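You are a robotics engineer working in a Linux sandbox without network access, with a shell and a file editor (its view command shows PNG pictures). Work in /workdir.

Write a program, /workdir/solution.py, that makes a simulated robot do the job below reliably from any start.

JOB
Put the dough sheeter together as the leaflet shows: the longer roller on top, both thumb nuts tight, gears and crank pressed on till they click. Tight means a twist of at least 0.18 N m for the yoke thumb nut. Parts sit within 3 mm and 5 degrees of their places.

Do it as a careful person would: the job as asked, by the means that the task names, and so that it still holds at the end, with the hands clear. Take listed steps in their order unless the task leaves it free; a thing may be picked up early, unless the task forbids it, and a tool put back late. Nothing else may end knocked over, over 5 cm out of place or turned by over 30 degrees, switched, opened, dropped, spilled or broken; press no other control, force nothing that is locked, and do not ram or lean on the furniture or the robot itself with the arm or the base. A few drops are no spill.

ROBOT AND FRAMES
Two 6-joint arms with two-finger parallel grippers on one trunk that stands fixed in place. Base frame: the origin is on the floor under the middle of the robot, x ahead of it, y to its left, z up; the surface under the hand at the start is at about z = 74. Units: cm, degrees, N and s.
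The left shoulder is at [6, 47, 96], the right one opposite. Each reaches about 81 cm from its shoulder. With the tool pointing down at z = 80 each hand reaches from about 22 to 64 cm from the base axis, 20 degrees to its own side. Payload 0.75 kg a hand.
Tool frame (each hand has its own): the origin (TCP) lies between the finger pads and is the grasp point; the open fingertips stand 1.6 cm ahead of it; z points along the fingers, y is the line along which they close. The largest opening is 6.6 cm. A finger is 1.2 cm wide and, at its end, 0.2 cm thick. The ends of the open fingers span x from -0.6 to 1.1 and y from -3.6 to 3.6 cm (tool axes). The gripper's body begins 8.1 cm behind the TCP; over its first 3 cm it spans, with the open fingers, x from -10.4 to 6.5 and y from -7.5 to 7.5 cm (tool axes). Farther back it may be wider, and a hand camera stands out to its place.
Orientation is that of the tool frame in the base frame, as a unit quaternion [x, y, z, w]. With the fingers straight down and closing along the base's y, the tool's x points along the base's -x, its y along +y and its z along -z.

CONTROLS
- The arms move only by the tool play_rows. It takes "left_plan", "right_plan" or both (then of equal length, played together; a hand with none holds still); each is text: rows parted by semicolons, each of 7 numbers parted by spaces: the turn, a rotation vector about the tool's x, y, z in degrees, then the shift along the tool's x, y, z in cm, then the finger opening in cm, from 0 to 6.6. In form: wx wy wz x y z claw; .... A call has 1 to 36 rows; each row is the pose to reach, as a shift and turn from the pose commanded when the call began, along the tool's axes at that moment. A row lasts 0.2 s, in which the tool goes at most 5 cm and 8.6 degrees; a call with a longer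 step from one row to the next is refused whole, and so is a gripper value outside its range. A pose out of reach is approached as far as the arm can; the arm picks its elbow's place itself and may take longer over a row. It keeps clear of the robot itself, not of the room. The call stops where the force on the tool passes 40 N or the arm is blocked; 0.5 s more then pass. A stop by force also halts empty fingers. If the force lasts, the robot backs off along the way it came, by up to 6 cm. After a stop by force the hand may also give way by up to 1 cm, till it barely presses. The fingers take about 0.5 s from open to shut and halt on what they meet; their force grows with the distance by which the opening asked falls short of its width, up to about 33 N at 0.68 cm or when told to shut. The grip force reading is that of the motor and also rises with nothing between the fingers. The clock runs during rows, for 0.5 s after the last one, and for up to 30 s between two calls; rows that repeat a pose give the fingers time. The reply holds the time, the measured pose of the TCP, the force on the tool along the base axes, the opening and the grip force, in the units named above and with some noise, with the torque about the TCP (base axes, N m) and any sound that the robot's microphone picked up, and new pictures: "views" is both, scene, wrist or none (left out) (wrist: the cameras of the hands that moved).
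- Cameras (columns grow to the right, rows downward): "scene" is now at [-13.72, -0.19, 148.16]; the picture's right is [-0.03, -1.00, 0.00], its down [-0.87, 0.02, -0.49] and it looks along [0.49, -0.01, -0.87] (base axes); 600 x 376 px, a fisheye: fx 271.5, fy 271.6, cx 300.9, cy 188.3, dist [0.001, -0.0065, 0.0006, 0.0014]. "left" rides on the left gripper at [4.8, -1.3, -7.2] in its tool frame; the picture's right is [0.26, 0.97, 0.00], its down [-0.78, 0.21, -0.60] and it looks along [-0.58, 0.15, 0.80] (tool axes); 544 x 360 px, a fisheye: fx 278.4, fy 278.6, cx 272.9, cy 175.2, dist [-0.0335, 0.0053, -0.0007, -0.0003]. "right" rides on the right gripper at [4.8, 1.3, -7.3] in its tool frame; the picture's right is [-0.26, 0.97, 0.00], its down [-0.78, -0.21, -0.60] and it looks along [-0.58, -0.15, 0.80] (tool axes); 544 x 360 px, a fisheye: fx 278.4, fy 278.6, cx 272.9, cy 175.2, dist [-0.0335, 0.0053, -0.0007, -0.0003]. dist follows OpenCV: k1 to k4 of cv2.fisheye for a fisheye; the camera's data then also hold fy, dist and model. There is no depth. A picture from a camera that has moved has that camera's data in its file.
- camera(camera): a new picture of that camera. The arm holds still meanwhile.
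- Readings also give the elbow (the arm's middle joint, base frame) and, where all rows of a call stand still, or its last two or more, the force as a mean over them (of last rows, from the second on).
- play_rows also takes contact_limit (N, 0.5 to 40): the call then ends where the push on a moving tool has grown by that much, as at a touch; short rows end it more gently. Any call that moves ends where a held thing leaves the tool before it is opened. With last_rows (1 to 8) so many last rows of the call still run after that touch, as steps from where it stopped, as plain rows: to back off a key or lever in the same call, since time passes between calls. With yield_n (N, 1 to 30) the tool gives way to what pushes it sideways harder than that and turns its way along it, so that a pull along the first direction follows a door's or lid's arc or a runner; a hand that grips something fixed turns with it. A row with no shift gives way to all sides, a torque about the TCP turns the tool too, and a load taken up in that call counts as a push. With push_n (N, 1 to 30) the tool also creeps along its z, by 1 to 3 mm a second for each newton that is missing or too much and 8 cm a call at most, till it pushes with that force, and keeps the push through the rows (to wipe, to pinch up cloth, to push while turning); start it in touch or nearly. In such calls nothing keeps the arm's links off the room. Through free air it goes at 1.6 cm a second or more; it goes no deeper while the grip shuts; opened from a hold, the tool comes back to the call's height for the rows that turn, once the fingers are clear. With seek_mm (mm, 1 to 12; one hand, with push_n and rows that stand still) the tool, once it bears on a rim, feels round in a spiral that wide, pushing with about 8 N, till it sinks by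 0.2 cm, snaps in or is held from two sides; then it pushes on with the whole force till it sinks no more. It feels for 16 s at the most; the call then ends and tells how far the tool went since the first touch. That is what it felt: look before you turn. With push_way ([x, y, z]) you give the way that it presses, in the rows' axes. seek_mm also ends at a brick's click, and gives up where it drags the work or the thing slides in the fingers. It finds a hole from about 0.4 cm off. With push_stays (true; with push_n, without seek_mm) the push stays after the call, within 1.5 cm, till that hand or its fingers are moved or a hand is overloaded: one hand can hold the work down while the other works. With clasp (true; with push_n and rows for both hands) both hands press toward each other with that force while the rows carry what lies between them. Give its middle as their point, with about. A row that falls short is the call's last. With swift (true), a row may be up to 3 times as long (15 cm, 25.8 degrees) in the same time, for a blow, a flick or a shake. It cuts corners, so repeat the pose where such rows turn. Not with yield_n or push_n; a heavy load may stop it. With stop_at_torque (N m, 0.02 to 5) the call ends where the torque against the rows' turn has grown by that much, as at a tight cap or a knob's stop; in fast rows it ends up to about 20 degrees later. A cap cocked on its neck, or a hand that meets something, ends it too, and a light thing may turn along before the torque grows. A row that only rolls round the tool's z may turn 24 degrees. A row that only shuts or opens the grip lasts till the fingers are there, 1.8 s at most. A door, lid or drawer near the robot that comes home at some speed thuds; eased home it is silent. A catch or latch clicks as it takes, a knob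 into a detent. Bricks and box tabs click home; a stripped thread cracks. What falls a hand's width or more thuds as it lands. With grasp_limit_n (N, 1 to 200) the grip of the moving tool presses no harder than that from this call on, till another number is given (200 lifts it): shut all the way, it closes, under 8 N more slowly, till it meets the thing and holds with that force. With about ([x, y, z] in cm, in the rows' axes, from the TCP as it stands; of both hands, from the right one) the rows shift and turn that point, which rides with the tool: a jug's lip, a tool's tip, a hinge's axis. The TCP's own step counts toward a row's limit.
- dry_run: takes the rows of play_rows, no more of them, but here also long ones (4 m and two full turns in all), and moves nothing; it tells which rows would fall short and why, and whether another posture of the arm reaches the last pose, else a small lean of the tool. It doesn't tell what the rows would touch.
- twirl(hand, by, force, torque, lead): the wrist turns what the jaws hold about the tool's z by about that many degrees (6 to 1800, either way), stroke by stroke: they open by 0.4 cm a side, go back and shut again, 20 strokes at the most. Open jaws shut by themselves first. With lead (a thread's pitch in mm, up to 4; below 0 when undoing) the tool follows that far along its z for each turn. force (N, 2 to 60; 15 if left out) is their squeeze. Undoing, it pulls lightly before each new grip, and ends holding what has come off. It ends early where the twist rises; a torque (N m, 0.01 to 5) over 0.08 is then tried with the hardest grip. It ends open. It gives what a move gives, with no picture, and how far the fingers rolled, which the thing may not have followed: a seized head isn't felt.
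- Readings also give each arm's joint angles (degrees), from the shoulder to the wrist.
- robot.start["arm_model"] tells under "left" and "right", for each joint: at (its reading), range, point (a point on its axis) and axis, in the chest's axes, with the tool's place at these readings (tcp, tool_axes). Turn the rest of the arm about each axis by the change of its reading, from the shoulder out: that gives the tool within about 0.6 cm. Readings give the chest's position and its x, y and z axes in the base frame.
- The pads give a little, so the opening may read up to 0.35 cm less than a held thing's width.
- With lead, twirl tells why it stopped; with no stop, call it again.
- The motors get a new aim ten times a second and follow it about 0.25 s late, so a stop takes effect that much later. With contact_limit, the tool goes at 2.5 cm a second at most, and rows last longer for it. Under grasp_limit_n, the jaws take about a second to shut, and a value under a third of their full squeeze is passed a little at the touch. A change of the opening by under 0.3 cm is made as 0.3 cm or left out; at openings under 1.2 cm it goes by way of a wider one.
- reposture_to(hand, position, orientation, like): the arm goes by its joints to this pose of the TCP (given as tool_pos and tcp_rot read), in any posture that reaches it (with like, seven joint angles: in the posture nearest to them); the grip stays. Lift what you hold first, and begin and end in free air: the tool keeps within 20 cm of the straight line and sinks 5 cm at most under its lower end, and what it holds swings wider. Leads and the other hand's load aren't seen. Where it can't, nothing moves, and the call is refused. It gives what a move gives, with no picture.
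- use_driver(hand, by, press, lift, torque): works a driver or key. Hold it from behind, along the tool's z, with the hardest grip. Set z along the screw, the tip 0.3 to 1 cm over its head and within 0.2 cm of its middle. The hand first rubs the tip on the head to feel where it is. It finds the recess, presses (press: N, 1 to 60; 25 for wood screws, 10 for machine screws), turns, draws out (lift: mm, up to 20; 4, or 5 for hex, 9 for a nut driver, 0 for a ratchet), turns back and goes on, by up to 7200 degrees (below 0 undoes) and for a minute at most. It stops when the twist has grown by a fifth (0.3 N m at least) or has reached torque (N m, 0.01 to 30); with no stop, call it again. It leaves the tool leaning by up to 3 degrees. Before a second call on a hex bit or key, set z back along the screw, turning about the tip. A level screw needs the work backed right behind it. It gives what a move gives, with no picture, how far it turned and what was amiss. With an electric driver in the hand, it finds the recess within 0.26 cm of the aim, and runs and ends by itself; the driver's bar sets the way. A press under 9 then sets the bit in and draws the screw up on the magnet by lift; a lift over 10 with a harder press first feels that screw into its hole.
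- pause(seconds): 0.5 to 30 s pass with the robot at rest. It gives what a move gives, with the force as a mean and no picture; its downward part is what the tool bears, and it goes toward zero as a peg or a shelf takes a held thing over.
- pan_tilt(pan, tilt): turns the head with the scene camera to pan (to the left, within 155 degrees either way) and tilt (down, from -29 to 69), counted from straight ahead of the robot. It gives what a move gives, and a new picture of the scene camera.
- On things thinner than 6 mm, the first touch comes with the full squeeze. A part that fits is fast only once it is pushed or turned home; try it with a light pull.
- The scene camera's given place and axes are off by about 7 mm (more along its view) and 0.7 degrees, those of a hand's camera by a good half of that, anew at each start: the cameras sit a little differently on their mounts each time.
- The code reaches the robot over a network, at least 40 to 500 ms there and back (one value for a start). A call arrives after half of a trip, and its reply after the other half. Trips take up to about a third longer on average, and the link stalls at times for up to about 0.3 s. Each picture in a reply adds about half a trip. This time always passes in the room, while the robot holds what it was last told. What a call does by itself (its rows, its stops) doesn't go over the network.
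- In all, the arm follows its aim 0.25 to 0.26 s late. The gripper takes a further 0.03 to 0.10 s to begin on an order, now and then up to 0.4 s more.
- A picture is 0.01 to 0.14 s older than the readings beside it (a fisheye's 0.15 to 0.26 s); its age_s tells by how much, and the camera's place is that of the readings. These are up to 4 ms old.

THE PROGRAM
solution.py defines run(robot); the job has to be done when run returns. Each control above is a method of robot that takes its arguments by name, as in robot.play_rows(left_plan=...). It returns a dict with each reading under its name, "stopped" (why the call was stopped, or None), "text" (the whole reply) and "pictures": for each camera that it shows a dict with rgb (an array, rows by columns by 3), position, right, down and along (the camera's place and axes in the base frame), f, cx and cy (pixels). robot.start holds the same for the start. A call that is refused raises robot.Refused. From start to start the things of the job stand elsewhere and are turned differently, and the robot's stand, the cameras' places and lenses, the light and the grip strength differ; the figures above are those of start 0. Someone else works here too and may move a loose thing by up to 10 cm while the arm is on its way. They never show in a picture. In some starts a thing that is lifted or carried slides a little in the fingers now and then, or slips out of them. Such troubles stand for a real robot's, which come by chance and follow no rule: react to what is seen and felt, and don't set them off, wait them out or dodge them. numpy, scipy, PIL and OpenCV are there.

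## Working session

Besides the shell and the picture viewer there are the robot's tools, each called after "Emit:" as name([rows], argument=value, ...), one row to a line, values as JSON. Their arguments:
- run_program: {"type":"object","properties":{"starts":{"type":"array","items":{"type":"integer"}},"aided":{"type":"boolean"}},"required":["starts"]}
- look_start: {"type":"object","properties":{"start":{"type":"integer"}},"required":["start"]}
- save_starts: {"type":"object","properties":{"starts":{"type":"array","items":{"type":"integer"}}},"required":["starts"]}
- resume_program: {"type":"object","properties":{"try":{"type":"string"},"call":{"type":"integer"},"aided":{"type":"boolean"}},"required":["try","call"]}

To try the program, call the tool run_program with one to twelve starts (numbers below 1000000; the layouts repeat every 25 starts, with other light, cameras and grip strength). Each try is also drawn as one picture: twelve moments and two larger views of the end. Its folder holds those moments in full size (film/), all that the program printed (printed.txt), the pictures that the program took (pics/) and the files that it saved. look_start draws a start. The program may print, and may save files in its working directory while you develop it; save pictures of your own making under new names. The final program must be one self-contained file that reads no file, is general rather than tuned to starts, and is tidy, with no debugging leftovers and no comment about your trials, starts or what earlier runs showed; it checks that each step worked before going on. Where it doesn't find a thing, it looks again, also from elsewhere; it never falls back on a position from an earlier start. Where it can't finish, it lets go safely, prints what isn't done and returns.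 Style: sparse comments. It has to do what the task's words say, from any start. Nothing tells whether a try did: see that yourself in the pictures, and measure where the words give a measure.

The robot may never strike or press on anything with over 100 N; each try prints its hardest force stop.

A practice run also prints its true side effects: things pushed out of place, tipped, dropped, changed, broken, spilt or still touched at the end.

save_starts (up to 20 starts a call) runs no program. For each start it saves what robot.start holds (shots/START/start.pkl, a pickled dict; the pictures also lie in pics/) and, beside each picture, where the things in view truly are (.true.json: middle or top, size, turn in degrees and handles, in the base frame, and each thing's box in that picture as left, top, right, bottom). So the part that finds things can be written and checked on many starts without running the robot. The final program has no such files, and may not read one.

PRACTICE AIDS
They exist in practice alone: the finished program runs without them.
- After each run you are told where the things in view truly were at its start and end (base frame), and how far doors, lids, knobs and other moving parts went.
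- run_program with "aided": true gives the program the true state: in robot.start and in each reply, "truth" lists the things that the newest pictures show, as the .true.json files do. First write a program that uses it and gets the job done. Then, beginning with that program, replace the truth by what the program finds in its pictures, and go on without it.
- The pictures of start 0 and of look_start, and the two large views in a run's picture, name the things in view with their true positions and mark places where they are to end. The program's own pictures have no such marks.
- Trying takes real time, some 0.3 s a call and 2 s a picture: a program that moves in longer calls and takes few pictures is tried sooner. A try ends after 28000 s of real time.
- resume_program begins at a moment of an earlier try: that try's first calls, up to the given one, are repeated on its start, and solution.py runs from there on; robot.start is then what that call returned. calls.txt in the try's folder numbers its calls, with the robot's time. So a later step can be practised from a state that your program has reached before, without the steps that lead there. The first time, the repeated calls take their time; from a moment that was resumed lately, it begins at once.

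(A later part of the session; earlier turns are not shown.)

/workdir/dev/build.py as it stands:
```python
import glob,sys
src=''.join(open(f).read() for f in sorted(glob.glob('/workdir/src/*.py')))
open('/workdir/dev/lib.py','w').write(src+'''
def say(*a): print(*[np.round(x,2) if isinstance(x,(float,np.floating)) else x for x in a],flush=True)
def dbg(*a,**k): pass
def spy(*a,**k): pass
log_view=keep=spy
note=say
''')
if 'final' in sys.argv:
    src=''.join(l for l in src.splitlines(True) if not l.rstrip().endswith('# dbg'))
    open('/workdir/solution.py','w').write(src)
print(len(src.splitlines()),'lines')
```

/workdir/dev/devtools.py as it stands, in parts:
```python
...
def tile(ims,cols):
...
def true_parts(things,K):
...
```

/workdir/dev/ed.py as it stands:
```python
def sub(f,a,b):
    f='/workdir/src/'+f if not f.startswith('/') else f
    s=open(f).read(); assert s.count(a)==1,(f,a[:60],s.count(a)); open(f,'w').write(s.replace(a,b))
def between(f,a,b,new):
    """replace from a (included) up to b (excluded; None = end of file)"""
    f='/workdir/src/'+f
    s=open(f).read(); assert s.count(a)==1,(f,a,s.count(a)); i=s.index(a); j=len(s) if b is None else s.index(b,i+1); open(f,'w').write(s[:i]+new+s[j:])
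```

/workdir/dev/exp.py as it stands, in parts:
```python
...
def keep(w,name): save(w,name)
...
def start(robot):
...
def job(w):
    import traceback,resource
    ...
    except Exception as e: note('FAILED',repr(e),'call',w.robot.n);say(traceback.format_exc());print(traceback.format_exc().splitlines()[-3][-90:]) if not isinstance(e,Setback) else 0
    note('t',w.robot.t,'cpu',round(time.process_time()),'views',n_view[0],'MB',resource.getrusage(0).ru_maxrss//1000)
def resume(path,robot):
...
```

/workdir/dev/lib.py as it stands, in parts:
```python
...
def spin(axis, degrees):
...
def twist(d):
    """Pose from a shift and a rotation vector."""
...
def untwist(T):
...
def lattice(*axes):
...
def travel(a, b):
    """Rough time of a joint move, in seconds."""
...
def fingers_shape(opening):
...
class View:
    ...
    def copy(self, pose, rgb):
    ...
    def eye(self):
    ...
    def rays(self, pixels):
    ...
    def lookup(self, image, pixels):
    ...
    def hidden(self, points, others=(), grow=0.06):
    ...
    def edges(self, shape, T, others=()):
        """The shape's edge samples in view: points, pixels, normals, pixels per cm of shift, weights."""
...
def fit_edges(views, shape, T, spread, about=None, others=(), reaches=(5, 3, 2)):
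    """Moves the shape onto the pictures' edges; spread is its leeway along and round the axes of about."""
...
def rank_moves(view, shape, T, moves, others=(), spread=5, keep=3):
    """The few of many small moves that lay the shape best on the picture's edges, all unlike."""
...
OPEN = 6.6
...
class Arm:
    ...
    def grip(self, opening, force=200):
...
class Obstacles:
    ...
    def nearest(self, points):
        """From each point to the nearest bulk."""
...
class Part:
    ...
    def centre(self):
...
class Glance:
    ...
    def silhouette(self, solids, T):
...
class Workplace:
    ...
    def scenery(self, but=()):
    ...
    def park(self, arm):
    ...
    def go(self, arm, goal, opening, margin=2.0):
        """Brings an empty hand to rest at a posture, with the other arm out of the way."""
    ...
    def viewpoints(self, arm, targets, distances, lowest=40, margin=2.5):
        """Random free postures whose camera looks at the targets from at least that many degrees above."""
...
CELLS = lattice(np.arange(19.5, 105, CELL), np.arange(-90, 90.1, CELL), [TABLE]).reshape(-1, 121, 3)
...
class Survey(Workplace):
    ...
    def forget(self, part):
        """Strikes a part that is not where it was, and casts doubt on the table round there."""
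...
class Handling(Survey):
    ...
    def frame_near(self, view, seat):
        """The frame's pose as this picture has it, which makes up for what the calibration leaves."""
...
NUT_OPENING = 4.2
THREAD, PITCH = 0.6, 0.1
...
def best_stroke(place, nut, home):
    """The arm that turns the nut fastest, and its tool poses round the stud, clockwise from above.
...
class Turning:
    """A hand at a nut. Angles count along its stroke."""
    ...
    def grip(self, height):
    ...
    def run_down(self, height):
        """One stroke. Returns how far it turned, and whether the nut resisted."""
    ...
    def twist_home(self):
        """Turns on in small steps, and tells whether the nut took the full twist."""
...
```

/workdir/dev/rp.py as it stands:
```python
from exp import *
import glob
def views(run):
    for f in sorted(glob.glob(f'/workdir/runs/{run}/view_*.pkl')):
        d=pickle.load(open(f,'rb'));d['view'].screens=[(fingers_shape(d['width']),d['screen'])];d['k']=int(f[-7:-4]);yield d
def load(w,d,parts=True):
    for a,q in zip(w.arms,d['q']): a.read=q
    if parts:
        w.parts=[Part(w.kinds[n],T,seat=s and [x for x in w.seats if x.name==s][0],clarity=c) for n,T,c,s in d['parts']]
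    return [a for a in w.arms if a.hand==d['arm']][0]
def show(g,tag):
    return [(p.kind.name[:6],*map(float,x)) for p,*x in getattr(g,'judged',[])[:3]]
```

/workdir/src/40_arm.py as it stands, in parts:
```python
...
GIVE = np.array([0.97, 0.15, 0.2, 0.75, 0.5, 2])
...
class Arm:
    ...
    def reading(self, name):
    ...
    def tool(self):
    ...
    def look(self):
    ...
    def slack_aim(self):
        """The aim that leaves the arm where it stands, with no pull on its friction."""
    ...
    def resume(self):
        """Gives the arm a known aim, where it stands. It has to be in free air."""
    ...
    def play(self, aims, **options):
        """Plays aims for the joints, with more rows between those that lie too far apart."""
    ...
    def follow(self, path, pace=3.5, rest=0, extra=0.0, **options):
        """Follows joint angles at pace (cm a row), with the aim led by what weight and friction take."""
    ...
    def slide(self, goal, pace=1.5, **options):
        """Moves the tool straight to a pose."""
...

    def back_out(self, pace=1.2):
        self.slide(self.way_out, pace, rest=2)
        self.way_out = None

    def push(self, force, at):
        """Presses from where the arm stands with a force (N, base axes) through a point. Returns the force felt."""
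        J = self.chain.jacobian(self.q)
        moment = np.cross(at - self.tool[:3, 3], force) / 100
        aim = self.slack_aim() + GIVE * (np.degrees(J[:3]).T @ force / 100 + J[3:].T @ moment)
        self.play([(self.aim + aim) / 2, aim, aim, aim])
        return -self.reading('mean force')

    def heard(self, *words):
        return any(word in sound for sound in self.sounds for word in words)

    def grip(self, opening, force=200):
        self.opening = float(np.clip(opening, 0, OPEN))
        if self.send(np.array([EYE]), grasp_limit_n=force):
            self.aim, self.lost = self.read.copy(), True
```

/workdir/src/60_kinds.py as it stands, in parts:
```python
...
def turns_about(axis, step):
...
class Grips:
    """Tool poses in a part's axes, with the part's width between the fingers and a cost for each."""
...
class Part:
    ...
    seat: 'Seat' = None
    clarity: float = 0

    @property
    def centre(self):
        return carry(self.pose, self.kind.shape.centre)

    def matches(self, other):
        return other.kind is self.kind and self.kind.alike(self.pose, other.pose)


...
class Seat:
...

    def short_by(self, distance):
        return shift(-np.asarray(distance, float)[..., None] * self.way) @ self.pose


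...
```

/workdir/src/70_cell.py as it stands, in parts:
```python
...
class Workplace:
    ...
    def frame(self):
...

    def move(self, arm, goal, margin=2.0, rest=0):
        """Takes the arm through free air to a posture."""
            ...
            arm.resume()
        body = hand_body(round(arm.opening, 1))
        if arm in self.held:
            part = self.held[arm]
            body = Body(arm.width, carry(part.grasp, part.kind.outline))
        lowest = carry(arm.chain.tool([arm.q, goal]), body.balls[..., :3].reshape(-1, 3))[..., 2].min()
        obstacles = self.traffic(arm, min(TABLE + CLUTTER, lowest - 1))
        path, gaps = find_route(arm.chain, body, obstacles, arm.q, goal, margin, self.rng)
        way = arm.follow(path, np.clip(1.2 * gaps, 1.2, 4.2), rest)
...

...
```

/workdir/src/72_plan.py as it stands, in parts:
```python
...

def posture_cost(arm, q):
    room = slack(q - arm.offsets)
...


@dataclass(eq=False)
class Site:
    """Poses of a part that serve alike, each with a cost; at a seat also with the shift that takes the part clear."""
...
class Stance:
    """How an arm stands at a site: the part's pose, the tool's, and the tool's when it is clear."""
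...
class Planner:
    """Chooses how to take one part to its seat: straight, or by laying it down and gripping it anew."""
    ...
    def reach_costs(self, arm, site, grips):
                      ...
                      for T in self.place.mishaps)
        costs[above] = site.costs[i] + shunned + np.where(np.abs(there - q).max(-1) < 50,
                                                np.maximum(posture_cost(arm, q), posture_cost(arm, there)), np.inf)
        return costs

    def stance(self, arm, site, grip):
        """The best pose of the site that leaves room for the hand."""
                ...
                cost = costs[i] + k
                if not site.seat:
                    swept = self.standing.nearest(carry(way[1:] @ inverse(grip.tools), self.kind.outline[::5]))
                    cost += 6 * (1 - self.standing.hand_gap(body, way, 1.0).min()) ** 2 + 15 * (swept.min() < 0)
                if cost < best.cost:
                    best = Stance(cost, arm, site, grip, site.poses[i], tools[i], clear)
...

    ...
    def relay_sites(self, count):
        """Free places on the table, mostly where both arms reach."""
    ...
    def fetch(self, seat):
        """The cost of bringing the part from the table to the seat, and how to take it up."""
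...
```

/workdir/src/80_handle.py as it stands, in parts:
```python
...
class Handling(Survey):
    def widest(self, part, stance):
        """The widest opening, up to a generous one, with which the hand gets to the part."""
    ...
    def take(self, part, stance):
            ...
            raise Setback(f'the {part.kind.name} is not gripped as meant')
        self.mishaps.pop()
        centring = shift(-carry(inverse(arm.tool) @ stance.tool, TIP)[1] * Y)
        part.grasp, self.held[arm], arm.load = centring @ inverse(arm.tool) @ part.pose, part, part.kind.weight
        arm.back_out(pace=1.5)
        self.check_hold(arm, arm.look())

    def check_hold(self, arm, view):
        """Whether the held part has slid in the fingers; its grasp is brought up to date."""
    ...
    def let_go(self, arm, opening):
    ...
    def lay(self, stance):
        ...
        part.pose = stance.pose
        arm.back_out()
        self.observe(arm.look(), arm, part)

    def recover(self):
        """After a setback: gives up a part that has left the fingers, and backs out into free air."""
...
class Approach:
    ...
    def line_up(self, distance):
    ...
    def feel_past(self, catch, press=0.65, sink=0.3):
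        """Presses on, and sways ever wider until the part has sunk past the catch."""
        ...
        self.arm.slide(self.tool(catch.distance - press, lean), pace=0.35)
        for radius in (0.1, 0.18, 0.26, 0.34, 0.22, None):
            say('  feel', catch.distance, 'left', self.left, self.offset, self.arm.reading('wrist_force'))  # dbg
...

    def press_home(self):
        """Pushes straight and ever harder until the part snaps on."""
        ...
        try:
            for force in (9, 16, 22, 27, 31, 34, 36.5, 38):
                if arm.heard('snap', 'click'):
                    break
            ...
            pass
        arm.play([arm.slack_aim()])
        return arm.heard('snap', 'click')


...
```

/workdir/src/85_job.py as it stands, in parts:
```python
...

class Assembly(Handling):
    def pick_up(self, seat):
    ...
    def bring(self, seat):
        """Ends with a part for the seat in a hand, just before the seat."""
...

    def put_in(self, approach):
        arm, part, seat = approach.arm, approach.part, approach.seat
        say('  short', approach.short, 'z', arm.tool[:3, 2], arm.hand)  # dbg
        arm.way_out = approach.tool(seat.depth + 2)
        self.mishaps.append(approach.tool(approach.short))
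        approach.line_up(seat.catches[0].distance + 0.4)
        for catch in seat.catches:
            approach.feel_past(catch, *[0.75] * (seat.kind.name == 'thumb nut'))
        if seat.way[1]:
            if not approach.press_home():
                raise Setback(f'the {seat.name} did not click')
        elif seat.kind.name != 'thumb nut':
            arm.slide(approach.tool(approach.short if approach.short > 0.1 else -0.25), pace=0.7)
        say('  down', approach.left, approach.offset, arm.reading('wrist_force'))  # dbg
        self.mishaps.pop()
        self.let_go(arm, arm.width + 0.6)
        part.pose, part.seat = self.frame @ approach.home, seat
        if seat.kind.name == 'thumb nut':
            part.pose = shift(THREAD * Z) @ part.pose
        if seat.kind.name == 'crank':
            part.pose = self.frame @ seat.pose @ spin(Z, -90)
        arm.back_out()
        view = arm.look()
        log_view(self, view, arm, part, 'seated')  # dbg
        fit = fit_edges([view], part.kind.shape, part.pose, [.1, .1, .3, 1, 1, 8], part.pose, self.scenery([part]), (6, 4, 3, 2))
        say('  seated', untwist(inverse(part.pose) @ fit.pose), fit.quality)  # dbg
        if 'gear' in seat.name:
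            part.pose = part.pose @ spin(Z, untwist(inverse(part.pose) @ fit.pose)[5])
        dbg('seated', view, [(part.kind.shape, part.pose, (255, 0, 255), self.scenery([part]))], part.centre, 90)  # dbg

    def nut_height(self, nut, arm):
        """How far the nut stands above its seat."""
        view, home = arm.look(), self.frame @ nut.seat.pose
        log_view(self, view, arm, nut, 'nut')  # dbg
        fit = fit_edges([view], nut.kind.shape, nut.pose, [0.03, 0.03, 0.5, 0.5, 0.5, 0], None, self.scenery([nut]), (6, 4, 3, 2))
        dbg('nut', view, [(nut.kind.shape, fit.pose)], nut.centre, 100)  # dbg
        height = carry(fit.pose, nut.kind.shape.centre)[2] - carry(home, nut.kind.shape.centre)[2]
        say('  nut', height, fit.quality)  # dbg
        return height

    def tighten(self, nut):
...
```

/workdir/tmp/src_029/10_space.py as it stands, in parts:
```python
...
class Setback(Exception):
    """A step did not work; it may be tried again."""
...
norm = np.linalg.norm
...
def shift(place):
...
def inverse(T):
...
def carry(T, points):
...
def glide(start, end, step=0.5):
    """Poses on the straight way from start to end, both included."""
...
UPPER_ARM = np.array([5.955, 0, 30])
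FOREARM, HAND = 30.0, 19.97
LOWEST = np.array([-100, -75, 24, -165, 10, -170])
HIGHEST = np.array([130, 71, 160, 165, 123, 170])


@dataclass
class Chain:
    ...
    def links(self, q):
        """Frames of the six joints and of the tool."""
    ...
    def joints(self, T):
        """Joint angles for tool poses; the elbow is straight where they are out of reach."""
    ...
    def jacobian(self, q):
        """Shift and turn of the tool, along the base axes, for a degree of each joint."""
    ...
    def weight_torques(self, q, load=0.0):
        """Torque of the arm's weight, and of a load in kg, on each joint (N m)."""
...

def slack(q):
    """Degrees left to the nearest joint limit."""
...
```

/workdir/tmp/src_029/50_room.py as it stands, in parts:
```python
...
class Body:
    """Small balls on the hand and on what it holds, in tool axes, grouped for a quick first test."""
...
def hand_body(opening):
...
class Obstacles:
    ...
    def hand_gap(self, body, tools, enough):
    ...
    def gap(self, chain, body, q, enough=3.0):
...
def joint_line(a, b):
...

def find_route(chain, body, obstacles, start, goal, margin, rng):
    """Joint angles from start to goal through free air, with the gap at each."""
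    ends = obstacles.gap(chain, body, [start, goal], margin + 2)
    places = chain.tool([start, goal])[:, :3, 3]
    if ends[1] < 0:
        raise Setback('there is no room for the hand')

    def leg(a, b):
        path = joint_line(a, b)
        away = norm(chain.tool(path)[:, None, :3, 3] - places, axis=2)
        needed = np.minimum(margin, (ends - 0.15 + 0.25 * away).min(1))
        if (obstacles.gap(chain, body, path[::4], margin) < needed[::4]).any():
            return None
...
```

```bash
cd /workdir/dev; cat > /tmp/e3.py <<'E'
import sys; sys.path.insert(0,'/workdir/dev')
from ed import *
# shoulder limit
sub('10_space.py',"""HIGHEST = np.array([130, 71, 160, 165, 123, 170])
""","""HIGHEST = np.array([130, 71, 160, 165, 123, 170])
LIFT_LIMIT = 10.7  # N m of weight that the shoulder can raise; it holds and lowers more
""")
sub('10_space.py','''def slack(q):''','''def shoulder_torque(q, load):
    """The shoulder's share of Chain.weight_torques, in closed form."""
    _, q2, q3, q4, q5, _ = np.radians(np.moveaxis(q, -1, 0))
    elbow, forearm = UPPER_ARM[0] * np.cos(q2) + UPPER_ARM[2] * np.sin(q2), np.sin(q2 + q3)
    hand = forearm * np.cos(q5) + np.cos(q2 + q3) * np.sin(q5) * np.cos(q4)
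    return 0.0981 * ((2.12 + load) * elbow + (38.55 + FOREARM * load) * forearm + (8.5 + HAND * load) * hand)


def slack(q):''')
sub('50_room.py',"def find_route(chain, body, obstacles, start, goal, margin, rng):","def find_route(chain, body, load, obstacles, start, goal, margin, rng):")
sub('50_room.py',"""    places = chain.tool([start, goal])[:, :3, 3]
""","""    places = chain.tool([start, goal])[:, :3, 3]
    heaviest = max(LIFT_LIMIT, shoulder_torque(start, load) + 0.1)
""")
sub('50_room.py',"""        path = joint_line(a, b)
        away""","""        path = joint_line(a, b)
        if b[1] < a[1] - 0.5 and shoulder_torque(path, load).max() > heaviest:
            return None
        away""")
sub('70_cell.py',"""        body = hand_body(round(arm.opening, 1))
        if arm in self.held:
            part = self.held[arm]
            body = Body(arm.width, carry(part.grasp, part.kind.outline))
        lowest""","""        body = self.body(arm)
        lowest""")
sub('70_cell.py',"""    def move(self""","""    def body(self, arm):
        part = self.held.get(arm)
        return Body(arm.width, carry(part.grasp, part.kind.outline)) if part else hand_body(round(arm.opening, 1))

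    def move(self""")
sub('70_cell.py',"find_route(arm.chain, body, obstacles","find_route(arm.chain, body, arm.load, obstacles")
between('72_plan.py',"def posture_cost(","@dataclass(eq=False)\nclass Site",'''def posture_cost(arm, q, load=0.0):
    room = slack(q - arm.offsets)
    strains = (10 - room) / 5, (60 - q[..., 2]) / 15, (shoulder_torque(q, load) - LIFT_LIMIT + 0.5) / 0.45
    return np.where(room > 1.2, (np.maximum(0, strains) ** 2).sum(0), np.inf)


''')
sub('72_plan.py',"""        costs[above] = site.costs[i] + shunned + np.where(np.abs(there - q).max(-1) < 50,
                                                np.maximum(posture_cost(arm, q), posture_cost(arm, there)), np.inf)""",
"""        strain = posture_cost(arm, np.array([q, there]), self.kind.weight).max(0)
        costs[above] = np.where(np.abs(there - q).max(-1) < 50, site.costs[i] + shunned + strain, np.inf)""")
sub('72_plan.py',"""                if not site.seat:
                    swept""","""                if not site.seat:
                    if self.kind.solid.hand_gap(body, inverse(site.poses[i]) @ glide(tools[i], clear, 0.3)[:12], 0.1).min() < 0.03:
                        continue
                    swept""")
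sub('80_handle.py',"""        arm.back_out(pace=1.5)
        self.check_hold(arm, arm.look())
""",'''        if shoulder_torque(arm.chain.joints(np.array([stance.tool, stance.clear])), arm.load).max() > LIFT_LIMIT:
            self.heave(arm)
        else:
            arm.back_out(pace=1.5)
        self.check_hold(arm, arm.look())

    def heave(self, arm):
        """Lifts a load that lies too far out for the shoulder: the elbow raises it and the wrist draws it in."""
        obstacles, body = self.obstacles(), self.body(arm)
        bent = arm.q - min(11, arm.q[2] - 21) * np.eye(6)[2]
        raised = arm.chain.joints(shift((arm.chain.links(bent)[3] - arm.chain.links(arm.q)[3])[:3, 3]) @ arm.tool)
        q = raised + self.rng.uniform([0, 0, -4, -30, 0, -30], [0, 0, 25, 30, 75, 30], (600, 6))
        q = q[slack(q) > 2]
        costs = np.maximum(shoulder_torque(q, arm.load), LIFT_LIMIT - 0.4) + 0.002 * norm(q - raised, axis=1)
        path = next((way for way in (joint_line(raised, end) for end in q[costs.argsort()])
                     if obstacles.gap(arm.chain, body, way[::-1], 1.3).min() > 1.2), [raised])
        say('  heave', arm.q, raised, path[-1], shoulder_torque(np.array([arm.q, path[-1]]), arm.load))  # dbg
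        arm.follow(np.vstack([joint_line(arm.q, raised), path]), pace=1.5, rest=2)
        arm.way_out = None
''')
between('40_arm.py',"    def back_out(","    def heard(",'''    def back_out(self, pace=1.2):
        """Leaves a tight spot by the way that was noted on going in."""
        self.slide(self.way_out, pace, rest=2)
        if norm((self.tool - self.way_out)[:3, 3]) > 2.5:
            raise Setback(f'the {self.hand} hand is caught')
        self.way_out = None

    def push(self, force, at):
        """Presses from where the arm stands with a force (N, base axes) through a point. Returns the force felt.

        A hard push ends as a blocked arm, but only after it has come to its full force.
        """
        J = self.chain.jacobian(self.q)
        moment = np.cross(at - self.tool[:3, 3], force) / 100
        try:
            self.play([self.slack_aim() + GIVE * (np.degrees(J[:3]).T @ force / 100 + J[3:].T @ moment)] * 4)
        except Stopped as stop:
            if 'left the tool' in str(stop):
                raise
            return force
        return -self.reading('mean force')

''')
between('80_handle.py',"        try:\n            for force in (9","        arm.play([arm.slack_aim()])",'''        for force in (9, 16, 21, 25, 29, 33, 37):
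            if arm.heard('snap', 'click'):
                break
            felt = arm.push(force * way + trim, carry(self.frame, self.origin))
            say('  press', force, felt, self.offset, arm.sounds)  # dbg
            trim += np.clip(0.5 * (force * way - felt), -2, 2)
''')
sub('80_handle.py',"""        for radius in (0.1, 0.18""","""        lean[:3] -= np.clip(self.offset - lean, -0.3, 0.3)[:3] * (self.seat.way == 0)
        for radius in (0.1, 0.18""")
sub('85_job.py',"""        arm.back_out()
        view = arm.look()
        log_view(self, view, arm, part, 'seated')""","""        if abs(arm.tool[:3, 1] @ self.frame[:3, :3] @ seat.way) > 0.15:
            arm.slide(arm.tool @ shift(-2.5 * Z))
            arm.way_out = arm.way_out @ shift(-2.5 * Z)
        arm.back_out()
        view = arm.look()
        log_view(self, view, arm, part, 'seated')""")
E
python /tmp/e3.py; python build.py; cat > p1.py <<'E'
from exp import *
lib.say=lambda *a:None
LY=pickle.load(open('/workdir/tmp/layouts.pkl','rb'))
w=resume('030_start2/ck_s0.pkl',None);w.doubt[:]=0;w.top[:]=True;w.top[:2]=False;w.top[:,np.abs(CELLS[0,:,1])>58]=False;w.mishaps=[]
only=sys.argv[2] if len(sys.argv)>2 else ''
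q=np.array([13.2,68.4,30.1,14.7,77.7,-110]);print(shoulder_torque(q,.3),w.arms[0].chain.weight_torques(q,.3)[1])
for s in eval(sys.argv[1]):
    F=LY[s][0];w.calibration.frame=F;w.parts=true_parts(LY[s][1],w.kinds);w.leaflet=F@shift([31,0,0])
    line=[];t=time.time()
    for seat in w.seats:
        c=[p for p in w.parts if p.kind is seat.kind and p.seat is None]
        if not c:
            w.parts.append(Part(seat.kind,F@seat.pose,seat=seat));line.append('--');continue
        p=max(c,key=lambda p:p.centre[1]) if 'left' in seat.name else c[0]
        if only in seat.name:
          t1=time.time()
          cost,a,b=Planner(w,p).fetch(seat);arm=a and a.arm;site=b and b.site
          tq=lambda x:shoulder_torque(arm.chain.joints(np.array([x.tool,x.clear])),p.kind.weight).max()
          line.append('NONE' if arm is None else f"{arm.hand[0]}{'' if site.seat else '*'}{cost:.0f}"+(f'[{tq(a):.1f},{tq(b):.1f}]' if max(tq(a),tq(b))>10.5 else '')+(f'({time.time()-t1:.0f}s)' if time.time()-t1>3 else ''))
        p.pose=F@seat.pose;p.seat=seat
    print(s,F[:2,3].round(),' '.join(line),round(time.time()-t),flush=True)
E
(python p1.py 'range(0,12)' > ../tmp/p1a.txt & python p1.py 'range(12,25)' > ../tmp/p1b.txt; wait); cat ../tmp/p1a.txt ../tmp/p1b.txt
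```

```text
2421 lines
11.856702688193954 11.845291073288088
0 [41. -4.] l4 l*15 l3 l7 r0 l3 l0 l*19 r2 r0 r1 r1 r0 r0 r*49 6
1 [57. -4.] l3 r2 l*18[10.5,10.1](4s) l3 r1 l*29[11.3,10.3](4s) l3 l*30 r*16 -- r2 r1 r0 r0 r6 10
2 [39. -2.] l4 r3 l2 l0 l*16 l2 l0 r0 r4 r1 r1 r0 r0 r0 r1 4
3 [52.  1.] NONE r5 l4[9.3,10.7] l1 r1 l6[10.8,10.7] l1 l*14 l1 r2 r3 r1 r0 r0 r0 9
4 [51. -5.] l2 r2 l14[10.8,11.4](4s) l2 r3 l*28[11.5,9.8](4s) l2 -- r4 r0 r2 r0 r0 r1 r2[10.6,8.3] 8
5 [ 46. -11.] l3 r3 l*15(4s) l3 r0 l21[10.9,11.9](7s) l3 r0 r2 r0 r0 r0 r0 r0 r*32 12
6 [40. 12.] l2 l2 l2 l*19 l0 l2 l1 l0 r*13 r2 l1 r1 r0 r0 r0 4
7 [39. 18.] l2 -- l2 l0 l0 l2 l0 l1 r*17 l1 l0 l0 r0 r0 r2 4
8 [45.  1.] l2 r4 l3[10.5,10.3] l0 l5 l12[11.3,10.1](3s) l0 l*31 r*13 -- r3 r0 r0 r0 r1 7
9 [40. -1.] l2 r2 l2 l0 l*13 l2 l0 l8 r5 r0 r1 r0 r0 r0 r1 3
10 [45.  6.] l2 r3 l2 l0 l2 l2 l0 l6 r*13 r1 r3 r1 r0 r0 r0 3
11 [34.  6.] l*21 l*22 l2 l0 r1 l2 l5 l1 l*45 r0 r2 r0 r0 r0 r0 5
11.856702688193954 11.845291073288088
12 [40. -4.] l4 r2 l3 l0 l*13 l3 l0 r1 r2 r0 r1 r1 r0 r0 r1 5
13 [50.  1.] l2 r5 l3[8.6,10.5] l*18 l*35 l3[10.1,10.6] l1 r9 r*14 r1 l1 r0 r0 r0 r3 5
14 [45.  4.] l4 r2 l2 l0 l3 l2 l2 l3 r*35 -- r3 r0 r0 r0 r0 3
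15 [38.  1.] l3 r2 l2 l0 l3 l2 l0 l3 r11 r0 r1 r0 r0 r0 r*27 2
16 [45.  5.] l2 l5 l2 l*18 l3 l2 l0 r2 r*14 -- r3 r0 r0 r0 r0 3
17 [ 39. -11.] r5 r5 l12[8.8,11.6](6s) r0 l*21 l10[9.8,11.2] l2 r1 r*32 r0 r0 r0 r0 r0 r3 10
18 [ 50. -10.] l11 r2 l*16[10.6,10.1](6s) r8 r4 l*25[11.3,10.2](6s) l4 l*18 r2 r0 r1 r2 r0 r0 -- 13
19 [ 40. -11.] l2 l*16 l10[8.8,11.4] l7 r2 l10[10.1,11.3] l2 r0 r0 r0 r0 r0 r2 r0 r2 5
20 [40.  0.] l2 l8 l2 l3 r2 l2 l0 l4 r*15 r0 r1 r0 r0 r0 r3 3
21 [ 40. -19.] r3 r3 l*17(7s) r0 -- l*16(6s) l*13 r0 r0 r0 r0 r0 r0 r0 r1 14
22 [39. -0.] l2 -- l2 l0 r0 l2 l0 r6 r4 r0 r1 r0 r0 r0 r1 2
23 [ 46. -15.] r2 r2 l*16(5s) l*13 l*13 l*22[11.1,10.2](6s) r5 l*45 r1 r0 r0 r0 r0 r0 r1 13
24 [39.  9.] l2 l4 l2 l0 l0 l2 l0 l0 l*48(4s) r1 l3 r0 r0 r0 r0 6
```

```bash
cd /workdir/dev; cat > /tmp/e4.py <<'E'
import sys; sys.path.insert(0,'/workdir/dev')
from ed import *
open('/workdir/src/83_check.py','w').write('''

# ---------------------------------------------------------------- checking a seat

class Checking(Handling):
    def colour_of(self, view, arm, part, others):
        """How much of what the picture should show of a part has its colour."""
        glance = self.glance(view, arm)
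        if glance is None:
            return 0
        pixels = np.argwhere(glance.silhouette(part.kind.painted, part.pose))[:, ::-1]
        pixels = pixels[view.inside(pixels)][::len(pixels) // 300 + 1]
        if not len(pixels):
            return 0
        reach = norm(part.centre - view.eye) + np.linspace(-1, 1, 100) * part.kind.shape.radius
        points = view.eye + view.rays(pixels)[:, None] * reach[:, None]
        inside = part.kind.solid.nearest(carry(inverse(part.pose), points)) < 0
        shown = inside.any(1) & ~view.hidden(points[np.arange(len(points)), inside.argmax(1)], others)
        return view.lookup(glance.shares[part.kind.colour], pixels[shown]).sum() / (shown.sum() + 5)

    def read_seat(self, view, arm, part):
        """What a picture tells of a part in its seat: its pose, if it is plainly there, and whether the view is good."""
        seat, shape = part.seat, part.kind.shape
        tweak = self.frame_near(view, seat) @ inverse(self.frame)
        others = [(other, tweak @ T) for other, T in self.scenery([part])]
        home, axes = tweak @ part.pose, tweak @ self.frame @ shift(seat.pose[:3, 3])
        along, turning = np.abs(seat.way), bool(seat.way[1])
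        turns = np.arange(-180, 180, 4) if seat.kind.name == 'crank' else np.arange(-16, 17, 4) if turning else [0]
        steps = lattice(np.arange(-0.6, seat.depth + 0.3, 0.15), turns)
        moves = axes @ twist(np.c_[-steps[:, :1] * seat.way, steps[:, 1:] * along]) @ inverse(axes)
        spread = np.r_[0.04 + 0.16 * along, 0.7 + 4 * turning * along]
        fits = [fit_edges([view], shape, T, spread, axes, others, (4, 3, 2)) for T in [home] + rank_moves(view, shape, home, moves, others)]
        fit = max(fits, key=lambda fit: fit.quality + 0.08 * (fit is fits[0]))
        found = Part(part.kind, fit.pose)
        colour, expected = self.colour_of(view, arm, found, others), view.edges(shape, home, others)[4].sum()
        self.reading = fit.quality, fit.support, expected, colour, (part.centre - carry(inverse(tweak), found.centre)) @ self.frame[:3, :3] @ seat.way, (np.r_[along, 0, 0, 0] @ fit.information @ np.r_[along, 0, 0, 0] + 1) ** -0.5  # dbg
        return inverse(tweak) @ fit.pose
''')
sub('85_job.py',"class Assembly(Handling):","class Assembly(Checking):")
E
python /tmp/e4.py; python build.py; cat > c1.py <<'E'
from rp import *
lib.say=lambda *a:None
for run in sys.argv[1].split(','):
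  w=resume(f'{run}/ck_s0.pkl',None);V=[d for d in views(run) if d['tag']=='seated']
  for i,d in enumerate(V):
    arm=load(w,d);p=w.parts[d['target']];w.read_seat(d['view'],arm,p);a=np.array(w.reading);out=[]
    seat,pose=p.seat,p.pose
    for e in V[max(0,i-2):i]:
        arm=load(w,e);p=Part(seat.kind,pose,seat=seat);w.parts.append(p);w.read_seat(e['view'],arm,p);out.append(np.array(w.reading)[:5])
    print(run[4:],d['k'],f'{seat.name:21}',a,'| absent',*out)
E
python c1.py 030_start2,030_start3,030_start5 | tr -s ' ' | cut -c1-190
```

```text
2458 lines
start2 40 left bottom bearing [ 0.68 106.22 166.2 0.94 0.12 0.08] | absent
start2 44 right bottom bearing [ 0.61 47.38 84.13 0.82 -0.09 0.08] | absent [ 0.38 29.9 152.51 0. 8.78]
start2 48 lower roller [ 0.74 68.66 91.48 0.94 -0.14 0.02] | absent [ 0.3 48.63 168.21 0.01 -0.17] [ 0.31 57.21 162.91 0.05 3.91]
start2 52 left middle bearing [ 0.54 76.36 140.06 0.93 -0.03 0.04] | absent [ 0.43 14.81 176.22 0.13 7.49] [0. 0. 0. 0. 0.]
start2 59 right middle bearing [ 0. 0. 0. 0. -0. 1.] | absent [ 0.41 43.6 105.3 0.05 0.07] [ 0.31 46.16 151.68 0.16 -0.19]
start2 63 upper roller [ 0.76 39.1 48. 0.94 0.02 0.02] | absent [ 0.39 68.97 175.73 0.57 -0.11] [ 0.32 29.75 91.66 0.7 -0.22]
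start2 67 left top bearing [ 0.72 49.97 73.66 0.73 0. 0.05] | absent [ 0.28 28.52 91.86 0.01 0.16] [0. 0. 0. 0. 0.]
start2 71 right top bearing [ 0.7 66.9 82.75 0.91 0.06 0.05] | absent [ 0.25 13.55 51.92 0.02 0.12] [ 0.26 18.27 75.21 0.05 -0.03]
start2 75 left yoke [ 0.71 79.68 119.51 0.97 -0.06 0.04] | absent [ 0.46 77.1 159.38 0.52 0.27] [ 0.43 28.82 85.09 0.55 -0.81]
start2 79 right yoke [ 0.72 107.79 156.75 0.96 0.04 0.05] | absent [ 0.46 75.76 155.22 0.47 0.24] [ 0.5 51.2 137.15 0.69 -0.88]
start2 83 left thumb nut [ 0.75 51.57 71.77 0.94 0.08 0.07] | absent [ 0.19 17.47 90.95 0. 0.08] [ 0.13 2.61 18.96 0. 0.06]
start2 89 right thumb nut [ 0.65 59.39 89.72 0.88 0.09 0.03] | absent [ 0.22 18.79 81.69 0. 0.02] [0. 0. 0. 0. 0.]
start2 95 white gear [ 0.67 142.54 214.66 0.7 0.25 0.04] | absent [0. 0. 0. 0. 0.] [ 0.37 33.92 49. 0.17 0.63]
start2 99 red gear [ 0.65 125.74 193.38 0.91 0.12 0.03] | absent [ 0.32 34.18 81.08 0. 0.1 ] [ 0.23 29.06 126.2 0. 0.01]
start2 115 crank [ 0.7 99.58 142.23 0.93 -0.06 0.03] | absent [ 0.19 29.5 144.02 0. 0.03] [ 0.27 39.74 144.67 0. -0.15]
start3 30 left bottom bearing [ 0.68 27.21 41.28 0.89 -0.04 0.06] | absent
start3 42 right bottom bearing [ 0.63 42.53 69.25 0.79 0.13 0.06] | absent [0.26 8.86 6.46 0. 8.78]
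start3 46 lower roller [ 0.69 58.62 84.45 0.94 -0.06 0.02] | absent [ 0.6 39.83 64.44 0. 0.18] [ 0.48 48.91 94.04 0.01 0.91]
start3 50 left middle bearing [ 0.42 80.53 203.57 0.92 -0.06 0.15] | absent [ 0.11 17.13 153.99 0.01 -0.11] [ 0.21 56.9 9.71 0.03 7.51]
start3 55 right middle bearing [ 0.47 89.2 184.68 0.93 -0.02 0.08] | absent [ 0.44 28.26 109.31 0.02 4.05] [ 0.33 42.62 130.37 0.22 0.03]
start3 59 upper roller [ 0.77 33.15 42. 0.94 0. 0.02] | absent [ 0.4 47.21 119.57 0.73 -0.45] [ 0.31 26.1 83.64 0.72 0.03]
start3 63 left top bearing [ 0.57 41.47 74.63 0.93 0.01 0.1 ] | absent [ 0.32 39.13 59.76 0. 3.86] [0. 0. 0. 0. 0.]
start3 70 right top bearing [ 0.72 62.94 84.42 0.93 0.03 0.03] | absent [ 0.15 5.42 39.32 0.01 0.09] [ 0.18 9.23 53.23 0.04 0.08]
start3 74 left yoke [ 0.69 83.19 120.95 0.96 0.01 0.02] | absent [ 0.43 52.86 156.31 0.54 -0.22] [ 0.4 20.5 68.45 0.63 -0.86]
start3 78 right yoke [ 0.73 110.27 154.07 0.97 0.01 0.04] | absent [ 0.41 56.97 138.37 0.33 0.12] [ 0.44 20.65 65.16 0.66 -0.89]
start3 82 left thumb nut [ 0.71 64.23 88.79 0.95 0.01 0.01] | absent [ 0.2 16.52 82.13 0. 0.04] [ 0.28 10.75 36.24 0. -0.27]
start3 88 right thumb nut [ 0.66 55.41 82.87 0.88 0.08 0.04] | absent [ 0.17 12.35 73.51 0. 0.01] [ 0. 0. 0. 0. -0.]
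start3 95 white gear [ 0.7 143.69 209.47 0.29 0.11 0.03] | absent [0. 0. 0. 0. 0.] [ 0.31 4.99 29.27 0.04 -0.24]
start3 101 red gear [ 0.69 132.32 195.39 0. 0.09 0.03] | absent [ 0.26 13.1 53.47 0. -0.06] [ 0.29 53.86 136.78 0. 3.62]
start3 109 crank [ 0.71 109.32 164.45 0.71 0.01 0.02] | absent [ 0.26 36.05 139.12 0.01 -0.09] [ 0.48 23.5 73.79 0. -0.91]
start5 22 left bottom bearing [ 0. 0. 0. 0. -0. 1.] | absent
start5 26 right bottom bearing [ 0.66 43.01 70.29 0.84 -0.09 0.07] | absent [ 0. 0. 0. 0. -0.]
start5 33 left middle bearing [ 0.52 100.06 195.2 0.97 0.05 0.07] | absent [ 0.27 8.39 29.32 0.37 0.02] [ 0.13 20.36 153.45 0.2 0.05]
start5 37 right middle bearing [ 0.51 52.64 101.31 0.93 0.1 0.04] | absent [ 0.42 45.38 119.85 0.05 -0.5 ] [ 0.16 12.02 71.79 0.03 0.07]
start5 41 upper roller [ 0.63 83.81 138.54 0.92 -0.05 0.02] | absent [ 0.28 33.88 117.95 0.54 -0.02] [ 0.48 63.04 150.94 0.62 -0.5 ]
start5 45 left top bearing [ 0.62 44.45 76.04 0.91 0.03 0.09] | absent [ 0.25 22. 78.03 0.01 0.06] [ 0.21 17.45 82.7 0.11 0.2 ]
start5 52 right top bearing [ 0.71 59.66 79.33 0.92 0.07 0.06] | absent [ 0.28 20.72 62.99 0.13 0.18] [ 0.25 19.12 81.46 0.09 -0.28]
start5 56 left yoke [ 0.73 114.89 155.51 0.96 0.07 0.05] | absent [ 0.42 63.19 152.97 0.49 0.27] [ 0.43 44.87 121.35 0.67 -0.79]
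start5 60 right yoke [ 0.72 94.65 129.47 0.98 0.01 0.04] | absent [ 0.45 73.65 154.15 0.46 0.11] [ 0.48 55.76 143.99 0.68 -0.81]
start5 64 left thumb nut [ 0.73 60.03 81.09 0.88 -0.03 0.05] | absent [ 0.12 8.59 72.57 0. 0.09] [ 0.3 6.71 13.77 0. -0.2 ]
start5 70 right thumb nut [ 0.65 58.37 88.51 0.91 0.11 0.03] | absent [ 0.33 27.49 82.61 0. -0.23] [ 0.18 2.26 11.13 0. 0.02]
start5 76 white gear [ 0.69 152.69 221.77 0.69 0.05 0.02] | absent [0. 0. 0. 0. 0.] [ 0.26 2.47 23.8 0.17 -0.41]
start5 80 red gear [ 0.66 130.51 195.27 0.93 0.29 0.03] | absent [ 0.15 7.59 50.19 0. 0.16] [ 0.22 27.73 143.59 0. -0.22]
```

```bash
cd /workdir/dev; cat > /tmp/e5.py <<'E'
import sys; sys.path.insert(0,'/workdir/dev')
from ed import *
between('83_check.py',"    def read_seat(",None,'''    def read_seat(self, view, arm, part):
        """The pose of a part in its seat, or on the way into it, if the picture plainly shows it there."""
        seat, shape = part.seat, part.kind.shape
        log_view(self, view, arm, part, 'seated')  # dbg
        tweak = self.frame_near(view, seat) @ inverse(self.frame)
        others = [(other, tweak @ T) for other, T in self.scenery([part])]
        home, axes = tweak @ part.pose, tweak @ self.frame @ shift(seat.pose[:3, 3])
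        along = np.abs(seat.way)
        turns = np.arange(-180, 180, 4) if seat.kind.name == 'crank' else np.arange(-16, 17, 4) if seat.snaps else [0]
        steps = lattice(np.arange(-0.6, seat.depth + 0.3, 0.15), turns)
        moves = axes @ twist(np.c_[-steps[:, :1] * seat.way, steps[:, 1:] * along]) @ inverse(axes)
        spread = np.r_[0.04 + 0.16 * along, 0.7 + 4 * seat.snaps * along]
        fits = [fit_edges([view], shape, T, spread, axes, others, (4, 3, 2)) for T in [home] + rank_moves(view, shape, home, moves, others)]
        fit = max(fits, key=lambda fit: fit.quality + 0.08 * (fit is fits[0]))
        colour = self.colour_of(view, arm, Part(part.kind, fit.pose), others)
        say('  seated', fit.quality, fit.support, colour, 'short', self.shortfall(seat, inverse(tweak) @ fit.pose))  # dbg
        if fit.support > 25 and (fit.quality > 0.66 or fit.quality + colour ** 2 / 2 > 0.8):
            return inverse(tweak) @ fit.pose
        return None

    def shortfall(self, seat, pose):
        middle = seat.kind.shape.centre * (Z if seat.snaps else 1)
        return (carry(seat.pose, middle) - carry(inverse(self.frame) @ pose, middle)) @ seat.way

    def view_seat(self, part):
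        """Brings a camera to where it sees much of a seated part, from the side. Returns the arm."""
        shape, others, fingers, choices = part.kind.shape, self.scenery([part]), fingers_shape(OPEN), []
        for arm in self.arms:
            for q in self.viewpoints(arm, np.tile(part.centre, (1500, 1)), (16, 26), lowest=15)[:25]:
                tool = arm.chain.tool(q)
                view = arm.lens.copy(tool @ arm.mount, None)
                view.screens = [(fingers, tool)]
                *_, rate, weights = view.edges(shape, part.pose, others)
                choices.append((np.abs(rate @ self.frame[:3, :3] @ part.seat.way) @ weights / (15 + travel(arm.q, q)), arm, q))
        if not choices:
            raise Setback(f'the {part.seat.name} cannot be looked at')
        _, arm, q = max(choices, key=lambda choice: choice[0])
        self.go(arm, q, OPEN)
        return arm

    def confirm(self, part, arm, allowed=0.4):
        """Looks whether a part is in its seat. One that is not counts as stuck on the way in, or as lost."""
        seat, stuck = part.seat, []
        for look in range(5):
            arm = self.view_seat(part) if look else arm
            pose = self.read_seat(arm.look(), arm, part)
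            if pose is None:
                continue
            if self.shortfall(seat, pose) < allowed:
                part.pose = part.pose @ spin(Z, seat.snaps * untwist(inverse(part.pose) @ pose)[5])
                return
            stuck.append(pose)
            if len(stuck) == 2:
                part.pose, part.stuck = pose, True
                raise Setback(f'the {seat.name} is not down in its seat')
        self.forget(part)
        raise Setback(f'the {seat.name} is not in its seat')

    def take_back(self, part):
        """Draws a stuck part out again."""
        seat, planner, turns = part.seat, Planner(self, part), part.kind.turns
        out = -(seat.depth + 3 - self.shortfall(seat, part.pose)) * self.frame[:3, :3] @ seat.way
        site = Site(part.pose @ turns, np.zeros(len(turns)), seat, np.tile(out, (len(turns), 1)))
        stance = min((planner.stance(arm, site, grip) for arm in self.arms for grip in part.kind.grips),
                     key=lambda stance: stance.cost + (stance.grip.costs if stance.arm else 0))
        if stance.arm is None:
            raise Setback(f'the {seat.name} is stuck out of reach')
        self.go(stance.arm, stance.arm.chain.joints(stance.clear), self.widest(part, stance))
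        self.take(part, stance)
''')
sub('80_handle.py',"""        self.mishaps.pop()
        centring""","""        self.mishaps.pop()
        part.seat, part.stuck = None, False
        centring""")
sub('60_kinds.py',"""    clarity: float = 0
""","""    stuck: bool = False
    clarity: float = 0
""")
sub('60_kinds.py',"""    def short_by(self""","""    @property
    def snaps(self):
        return bool(self.way[1])

    def short_by(self""")
between('85_job.py',"    def put_in(self",None,'''    def put_in(self, approach):
        arm, part, seat = approach.arm, approach.part, approach.seat
        say('  short', approach.short, 'z', arm.tool[:3, 2], arm.hand)  # dbg
        threaded = seat.kind.name == 'thumb nut'
        arm.way_out = approach.tool(seat.depth + 2)
        self.mishaps.append(approach.tool(approach.short))
        approach.line_up(seat.catches[0].distance + 0.4)
        for catch in seat.catches:
            approach.feel_past(catch, 0.75 if threaded else 0.65)
        if seat.snaps:
            approach.press_home()
        elif not threaded:
            approach.lower()
        say('  down', approach.left, approach.offset, arm.reading('wrist_force'))  # dbg
        self.mishaps.pop()
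        self.let_go(arm, arm.width + 0.6)
        part.pose, part.seat = shift(threaded * THREAD * Z) @ self.frame @ approach.home, seat
        if abs(arm.tool[:3, 1] @ self.frame[:3, :3] @ seat.way) > 0.15:
            arm.slide(arm.tool @ shift(-2.5 * Z))
            arm.way_out = arm.way_out @ shift(-2.5 * Z)
        arm.back_out()
        self.confirm(part, arm, np.inf if seat.snaps else 0.4 + threaded * THREAD)

    def tighten(self, nut):
        home = self.frame @ nut.seat.pose
        turning = Turning(*best_stroke(self, nut, home))
        arm, above = turning.arm, shift(3 * Z) @ turning.tools[0]
        say('tighten', arm.hand, above[:3, 2], turning.angles[-1])  # dbg
        self.go(arm, arm.chain.joints(above), NUT_OPENING)
        pose = self.read_seat(arm.look(), arm, nut)
        height, tight = self.shortfall(nut.seat, nut.pose if pose is None else pose), False
        arm.way_out = above
        for _ in range(int(4 + 8 * 360 / turning.angles[-1])):
            turned, resisted = turning.run_down(height)
            height -= PITCH * turned / 360
            nut.pose = shift(max(height, 0) * Z) @ home
            tight = resisted and height < 0.3 and turning.twist_home()
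            if tight:
                break
        arm.back_out()
        if not tight:
            raise Setback(f'the {nut.seat.name} is not tight')
        nut.pose = home
        self.confirm(nut, arm, 0.35)

    def occupant(self, seat):
        return next((part for part in self.parts if part.seat is seat), None)

    def fit(self, seat):
        if seat.name == 'red gear':
            mate = self.occupant(self.seats[self.seats.index(seat) - 1])
            phase = untwist(inverse(self.frame @ mate.seat.pose) @ mate.pose)[5]
            seat.turns = spin(Z, 18 - phase) @ turns_about(Z, 36)
        part = self.occupant(seat)
        if part and part.stuck and self.shortfall(seat, part.pose) > (THREAD + 0.2) * (seat.kind.name == 'thumb nut'):
            self.take_back(part)
        if not self.occupant(seat):
            self.put_in(self.bring(seat))
        if seat.kind.name == 'thumb nut':
            self.tighten(self.occupant(seat))

    def persist(self, step, *arguments, tries=7):
        """Repeats a step until it has worked."""
        for left in reversed(range(tries)):
            try:
                self.recover()
                return step(*arguments)
            except (Setback, self.robot.Refused) as setback:
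                note('SETBACK', *[a.name for a in arguments], str(setback).split(';')[0][-70:], 'call', self.robot.n)  # dbg
                if not left:
                    raise Setback(str(setback)) from None

    def assemble(self):
        if self.calibration is None:
            self.persist(self.set_up, tries=3)
        for seat in self.seats:
            if seat not in self.done:
                keep(self, f's{self.seats.index(seat)}')  # dbg
                self.persist(self.fit, seat)
                self.done.append(seat)

    def clear_hands(self):
        """Lays down what a hand still holds, and draws both arms back."""
        for arm, part in list(self.held.items()):
            stance = Planner(self, part).aside(arm)
            if stance.pose is None:
                raise Setback(f'there is no place to lay the {part.kind.name} down')
            self.lay(stance)
        for arm in self.arms:
            self.park(arm)


def run(robot):
    job = Assembly(robot)
    try:
        job.assemble()
        print('The dough sheeter is put together.')
    except Setback as setback:
        print(f'Stopped, since {setback}. Not done:', ', '.join(seat.name for seat in job.seats if seat not in job.done))
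    try:
        job.persist(job.clear_hands, tries=4)
    except Setback as setback:
        print(f'The hands are not clear: {setback}.')
''')
open('/workdir/src/72_plan.py','a').write('''
    def aside(self, arm):
        """Where to lay down the part that an arm holds, and be done with it."""
        held = Grips(inverse(self.part.grasp), arm.width, 0)
        return min([Stance()] + [self.stance(arm, site, held) for site in self.relay_sites(60)], key=lambda stance: stance.cost)
''')
sub('80_handle.py','''    def press_home(self):''','''    def lower(self):
        """Takes the part down to its seat, or to where it is dropped from."""
        goal = self.short if self.short > 0.1 else -0.25
        for more in (0, 0.4):
            self.arm.slide(self.tool(goal - more), pace=0.7)
            if self.left < self.short + 0.35:
                return
        raise Setback(f'the {self.seat.name} does not go down')

    def press_home(self):''')
sub('80_handle.py',"""        return arm.heard('snap', 'click')
""","""        if not arm.heard('snap', 'click'):
            raise Setback(f'the {self.seat.name} did not click')
""")
sub('/workdir/dev/exp.py',"""    note('t',""","""    try: w.persist(w.clear_hands,tries=4)
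    except Exception as e: note('NOT CLEAR',repr(e));say(traceback.format_exc())
    note('t',""")
E
python /tmp/e5.py; python build.py; cat > ../solution.py <<'E'
import sys; sys.path.insert(0,'/workdir/dev')
from exp import *
def run(robot):
    job(start(robot))
E
python - <<'E'
from rp import *
w=resume('030_start1/ck_s5.pkl',None);print([(p.kind.name,p.centre.round()) for p in w.parts if 'yoke' in p.kind.name],w.frame[:3,3])
t=time.time()
w.go=lambda *a:print(a[0].hand,a[1]);w.view_seat(w.parts[[p.seat is not None for p in w.parts].index(True)]);print(time.time()-t)
p=[p for p in w.parts if p.seat and p.seat.name=='right middle bearing'][0];p.pose=shift(2*Z)@p.pose;w.take=lambda p,s:print(s.cost,s.tool[:3,2]);w.take_back(p);print(time.time()-t)
E
grep -A8 "^left bottom bearing cost" ../runs/030_start2/log.txt | head -9 | cut -c1-170;  ./rep.sh 030_start2 96 100 left | cut -c1-200
```

```text
2538 lines
[('yoke', array([ 51., -21.,  74.])), ('yoke', array([ 67., -14.,  75.]))] [54.5  -5.22 73.95]
left [ 34.21  35.57  90.39  53.28  26.81 -67.53]
0.47720861434936523
right [  40.76   37.02   57.56  -15.44   68.59 -135.71]
0.026375685772072208 [ 0.38  0.   -0.92]
0.691356897354126
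left bottom bearing cost 6.16 left direct [31.12 -5.36 74.7 ] t 276.0 call 92
  [view 35 table]
  hover [ 0.08 -0.06 -0.03 -0.03  0.03  0.18] 11.69 16
  at part [ 0.12 -0.06  0.02 -0.14  0.16  0.02] open 4.7
  width 2.26 of 2.3 z [ 0.57  0.18 -0.8 ] [-0.7  2.2 -0.7]
SETBACK left bottom bearing the left arm stopped: stopped in row 9 (left hand): the held thing left the tool; the commanded pose is now the measured one call 99
left bottom bearing cost 6.34 left direct [47.03 14.98 74.7 ] t 306.8 call 105
  [view 37 table]
  hover [-0.15  0.06  0.01  0.01 -0.03  0.56] 12.4 16
96 play_rows {, 'contact_limit': 20} t: 291.7 tool_[30.12,-5.94,76.29] wrist[-1.0,6.8,1.0] width4.7
97 play_rows {} t: 292.5 tool_[30.19,-5.98,76.2] wrist[-2.4,6.6,1.4] width4.7
98 play_rows {, 'grasp_limit_n': 200} t: 294.4 tool_[30.14,-6.09,76.1] wrist[-0.7,2.2,-0.7] mean [-0.74,2.07,0.73] width2.26
99 play_rows {} t: 297.0 tool_[29.2,-6.29,81.66] wrist[1.9,-3.6,-0.1] mean [-0.01,-1.3,-2.46] width0.0 stopped in row 9 (left hand): the held thing left the tool; the commanded pose is now the 
100 play_rows {, 'grasp_limit_n': 200} t: 298.0 tool_[29.21,-6.31,81.64] wrist[1.5,-3.9,-0.2] mean [1.0,-3.65,-0.09] width1.0
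```

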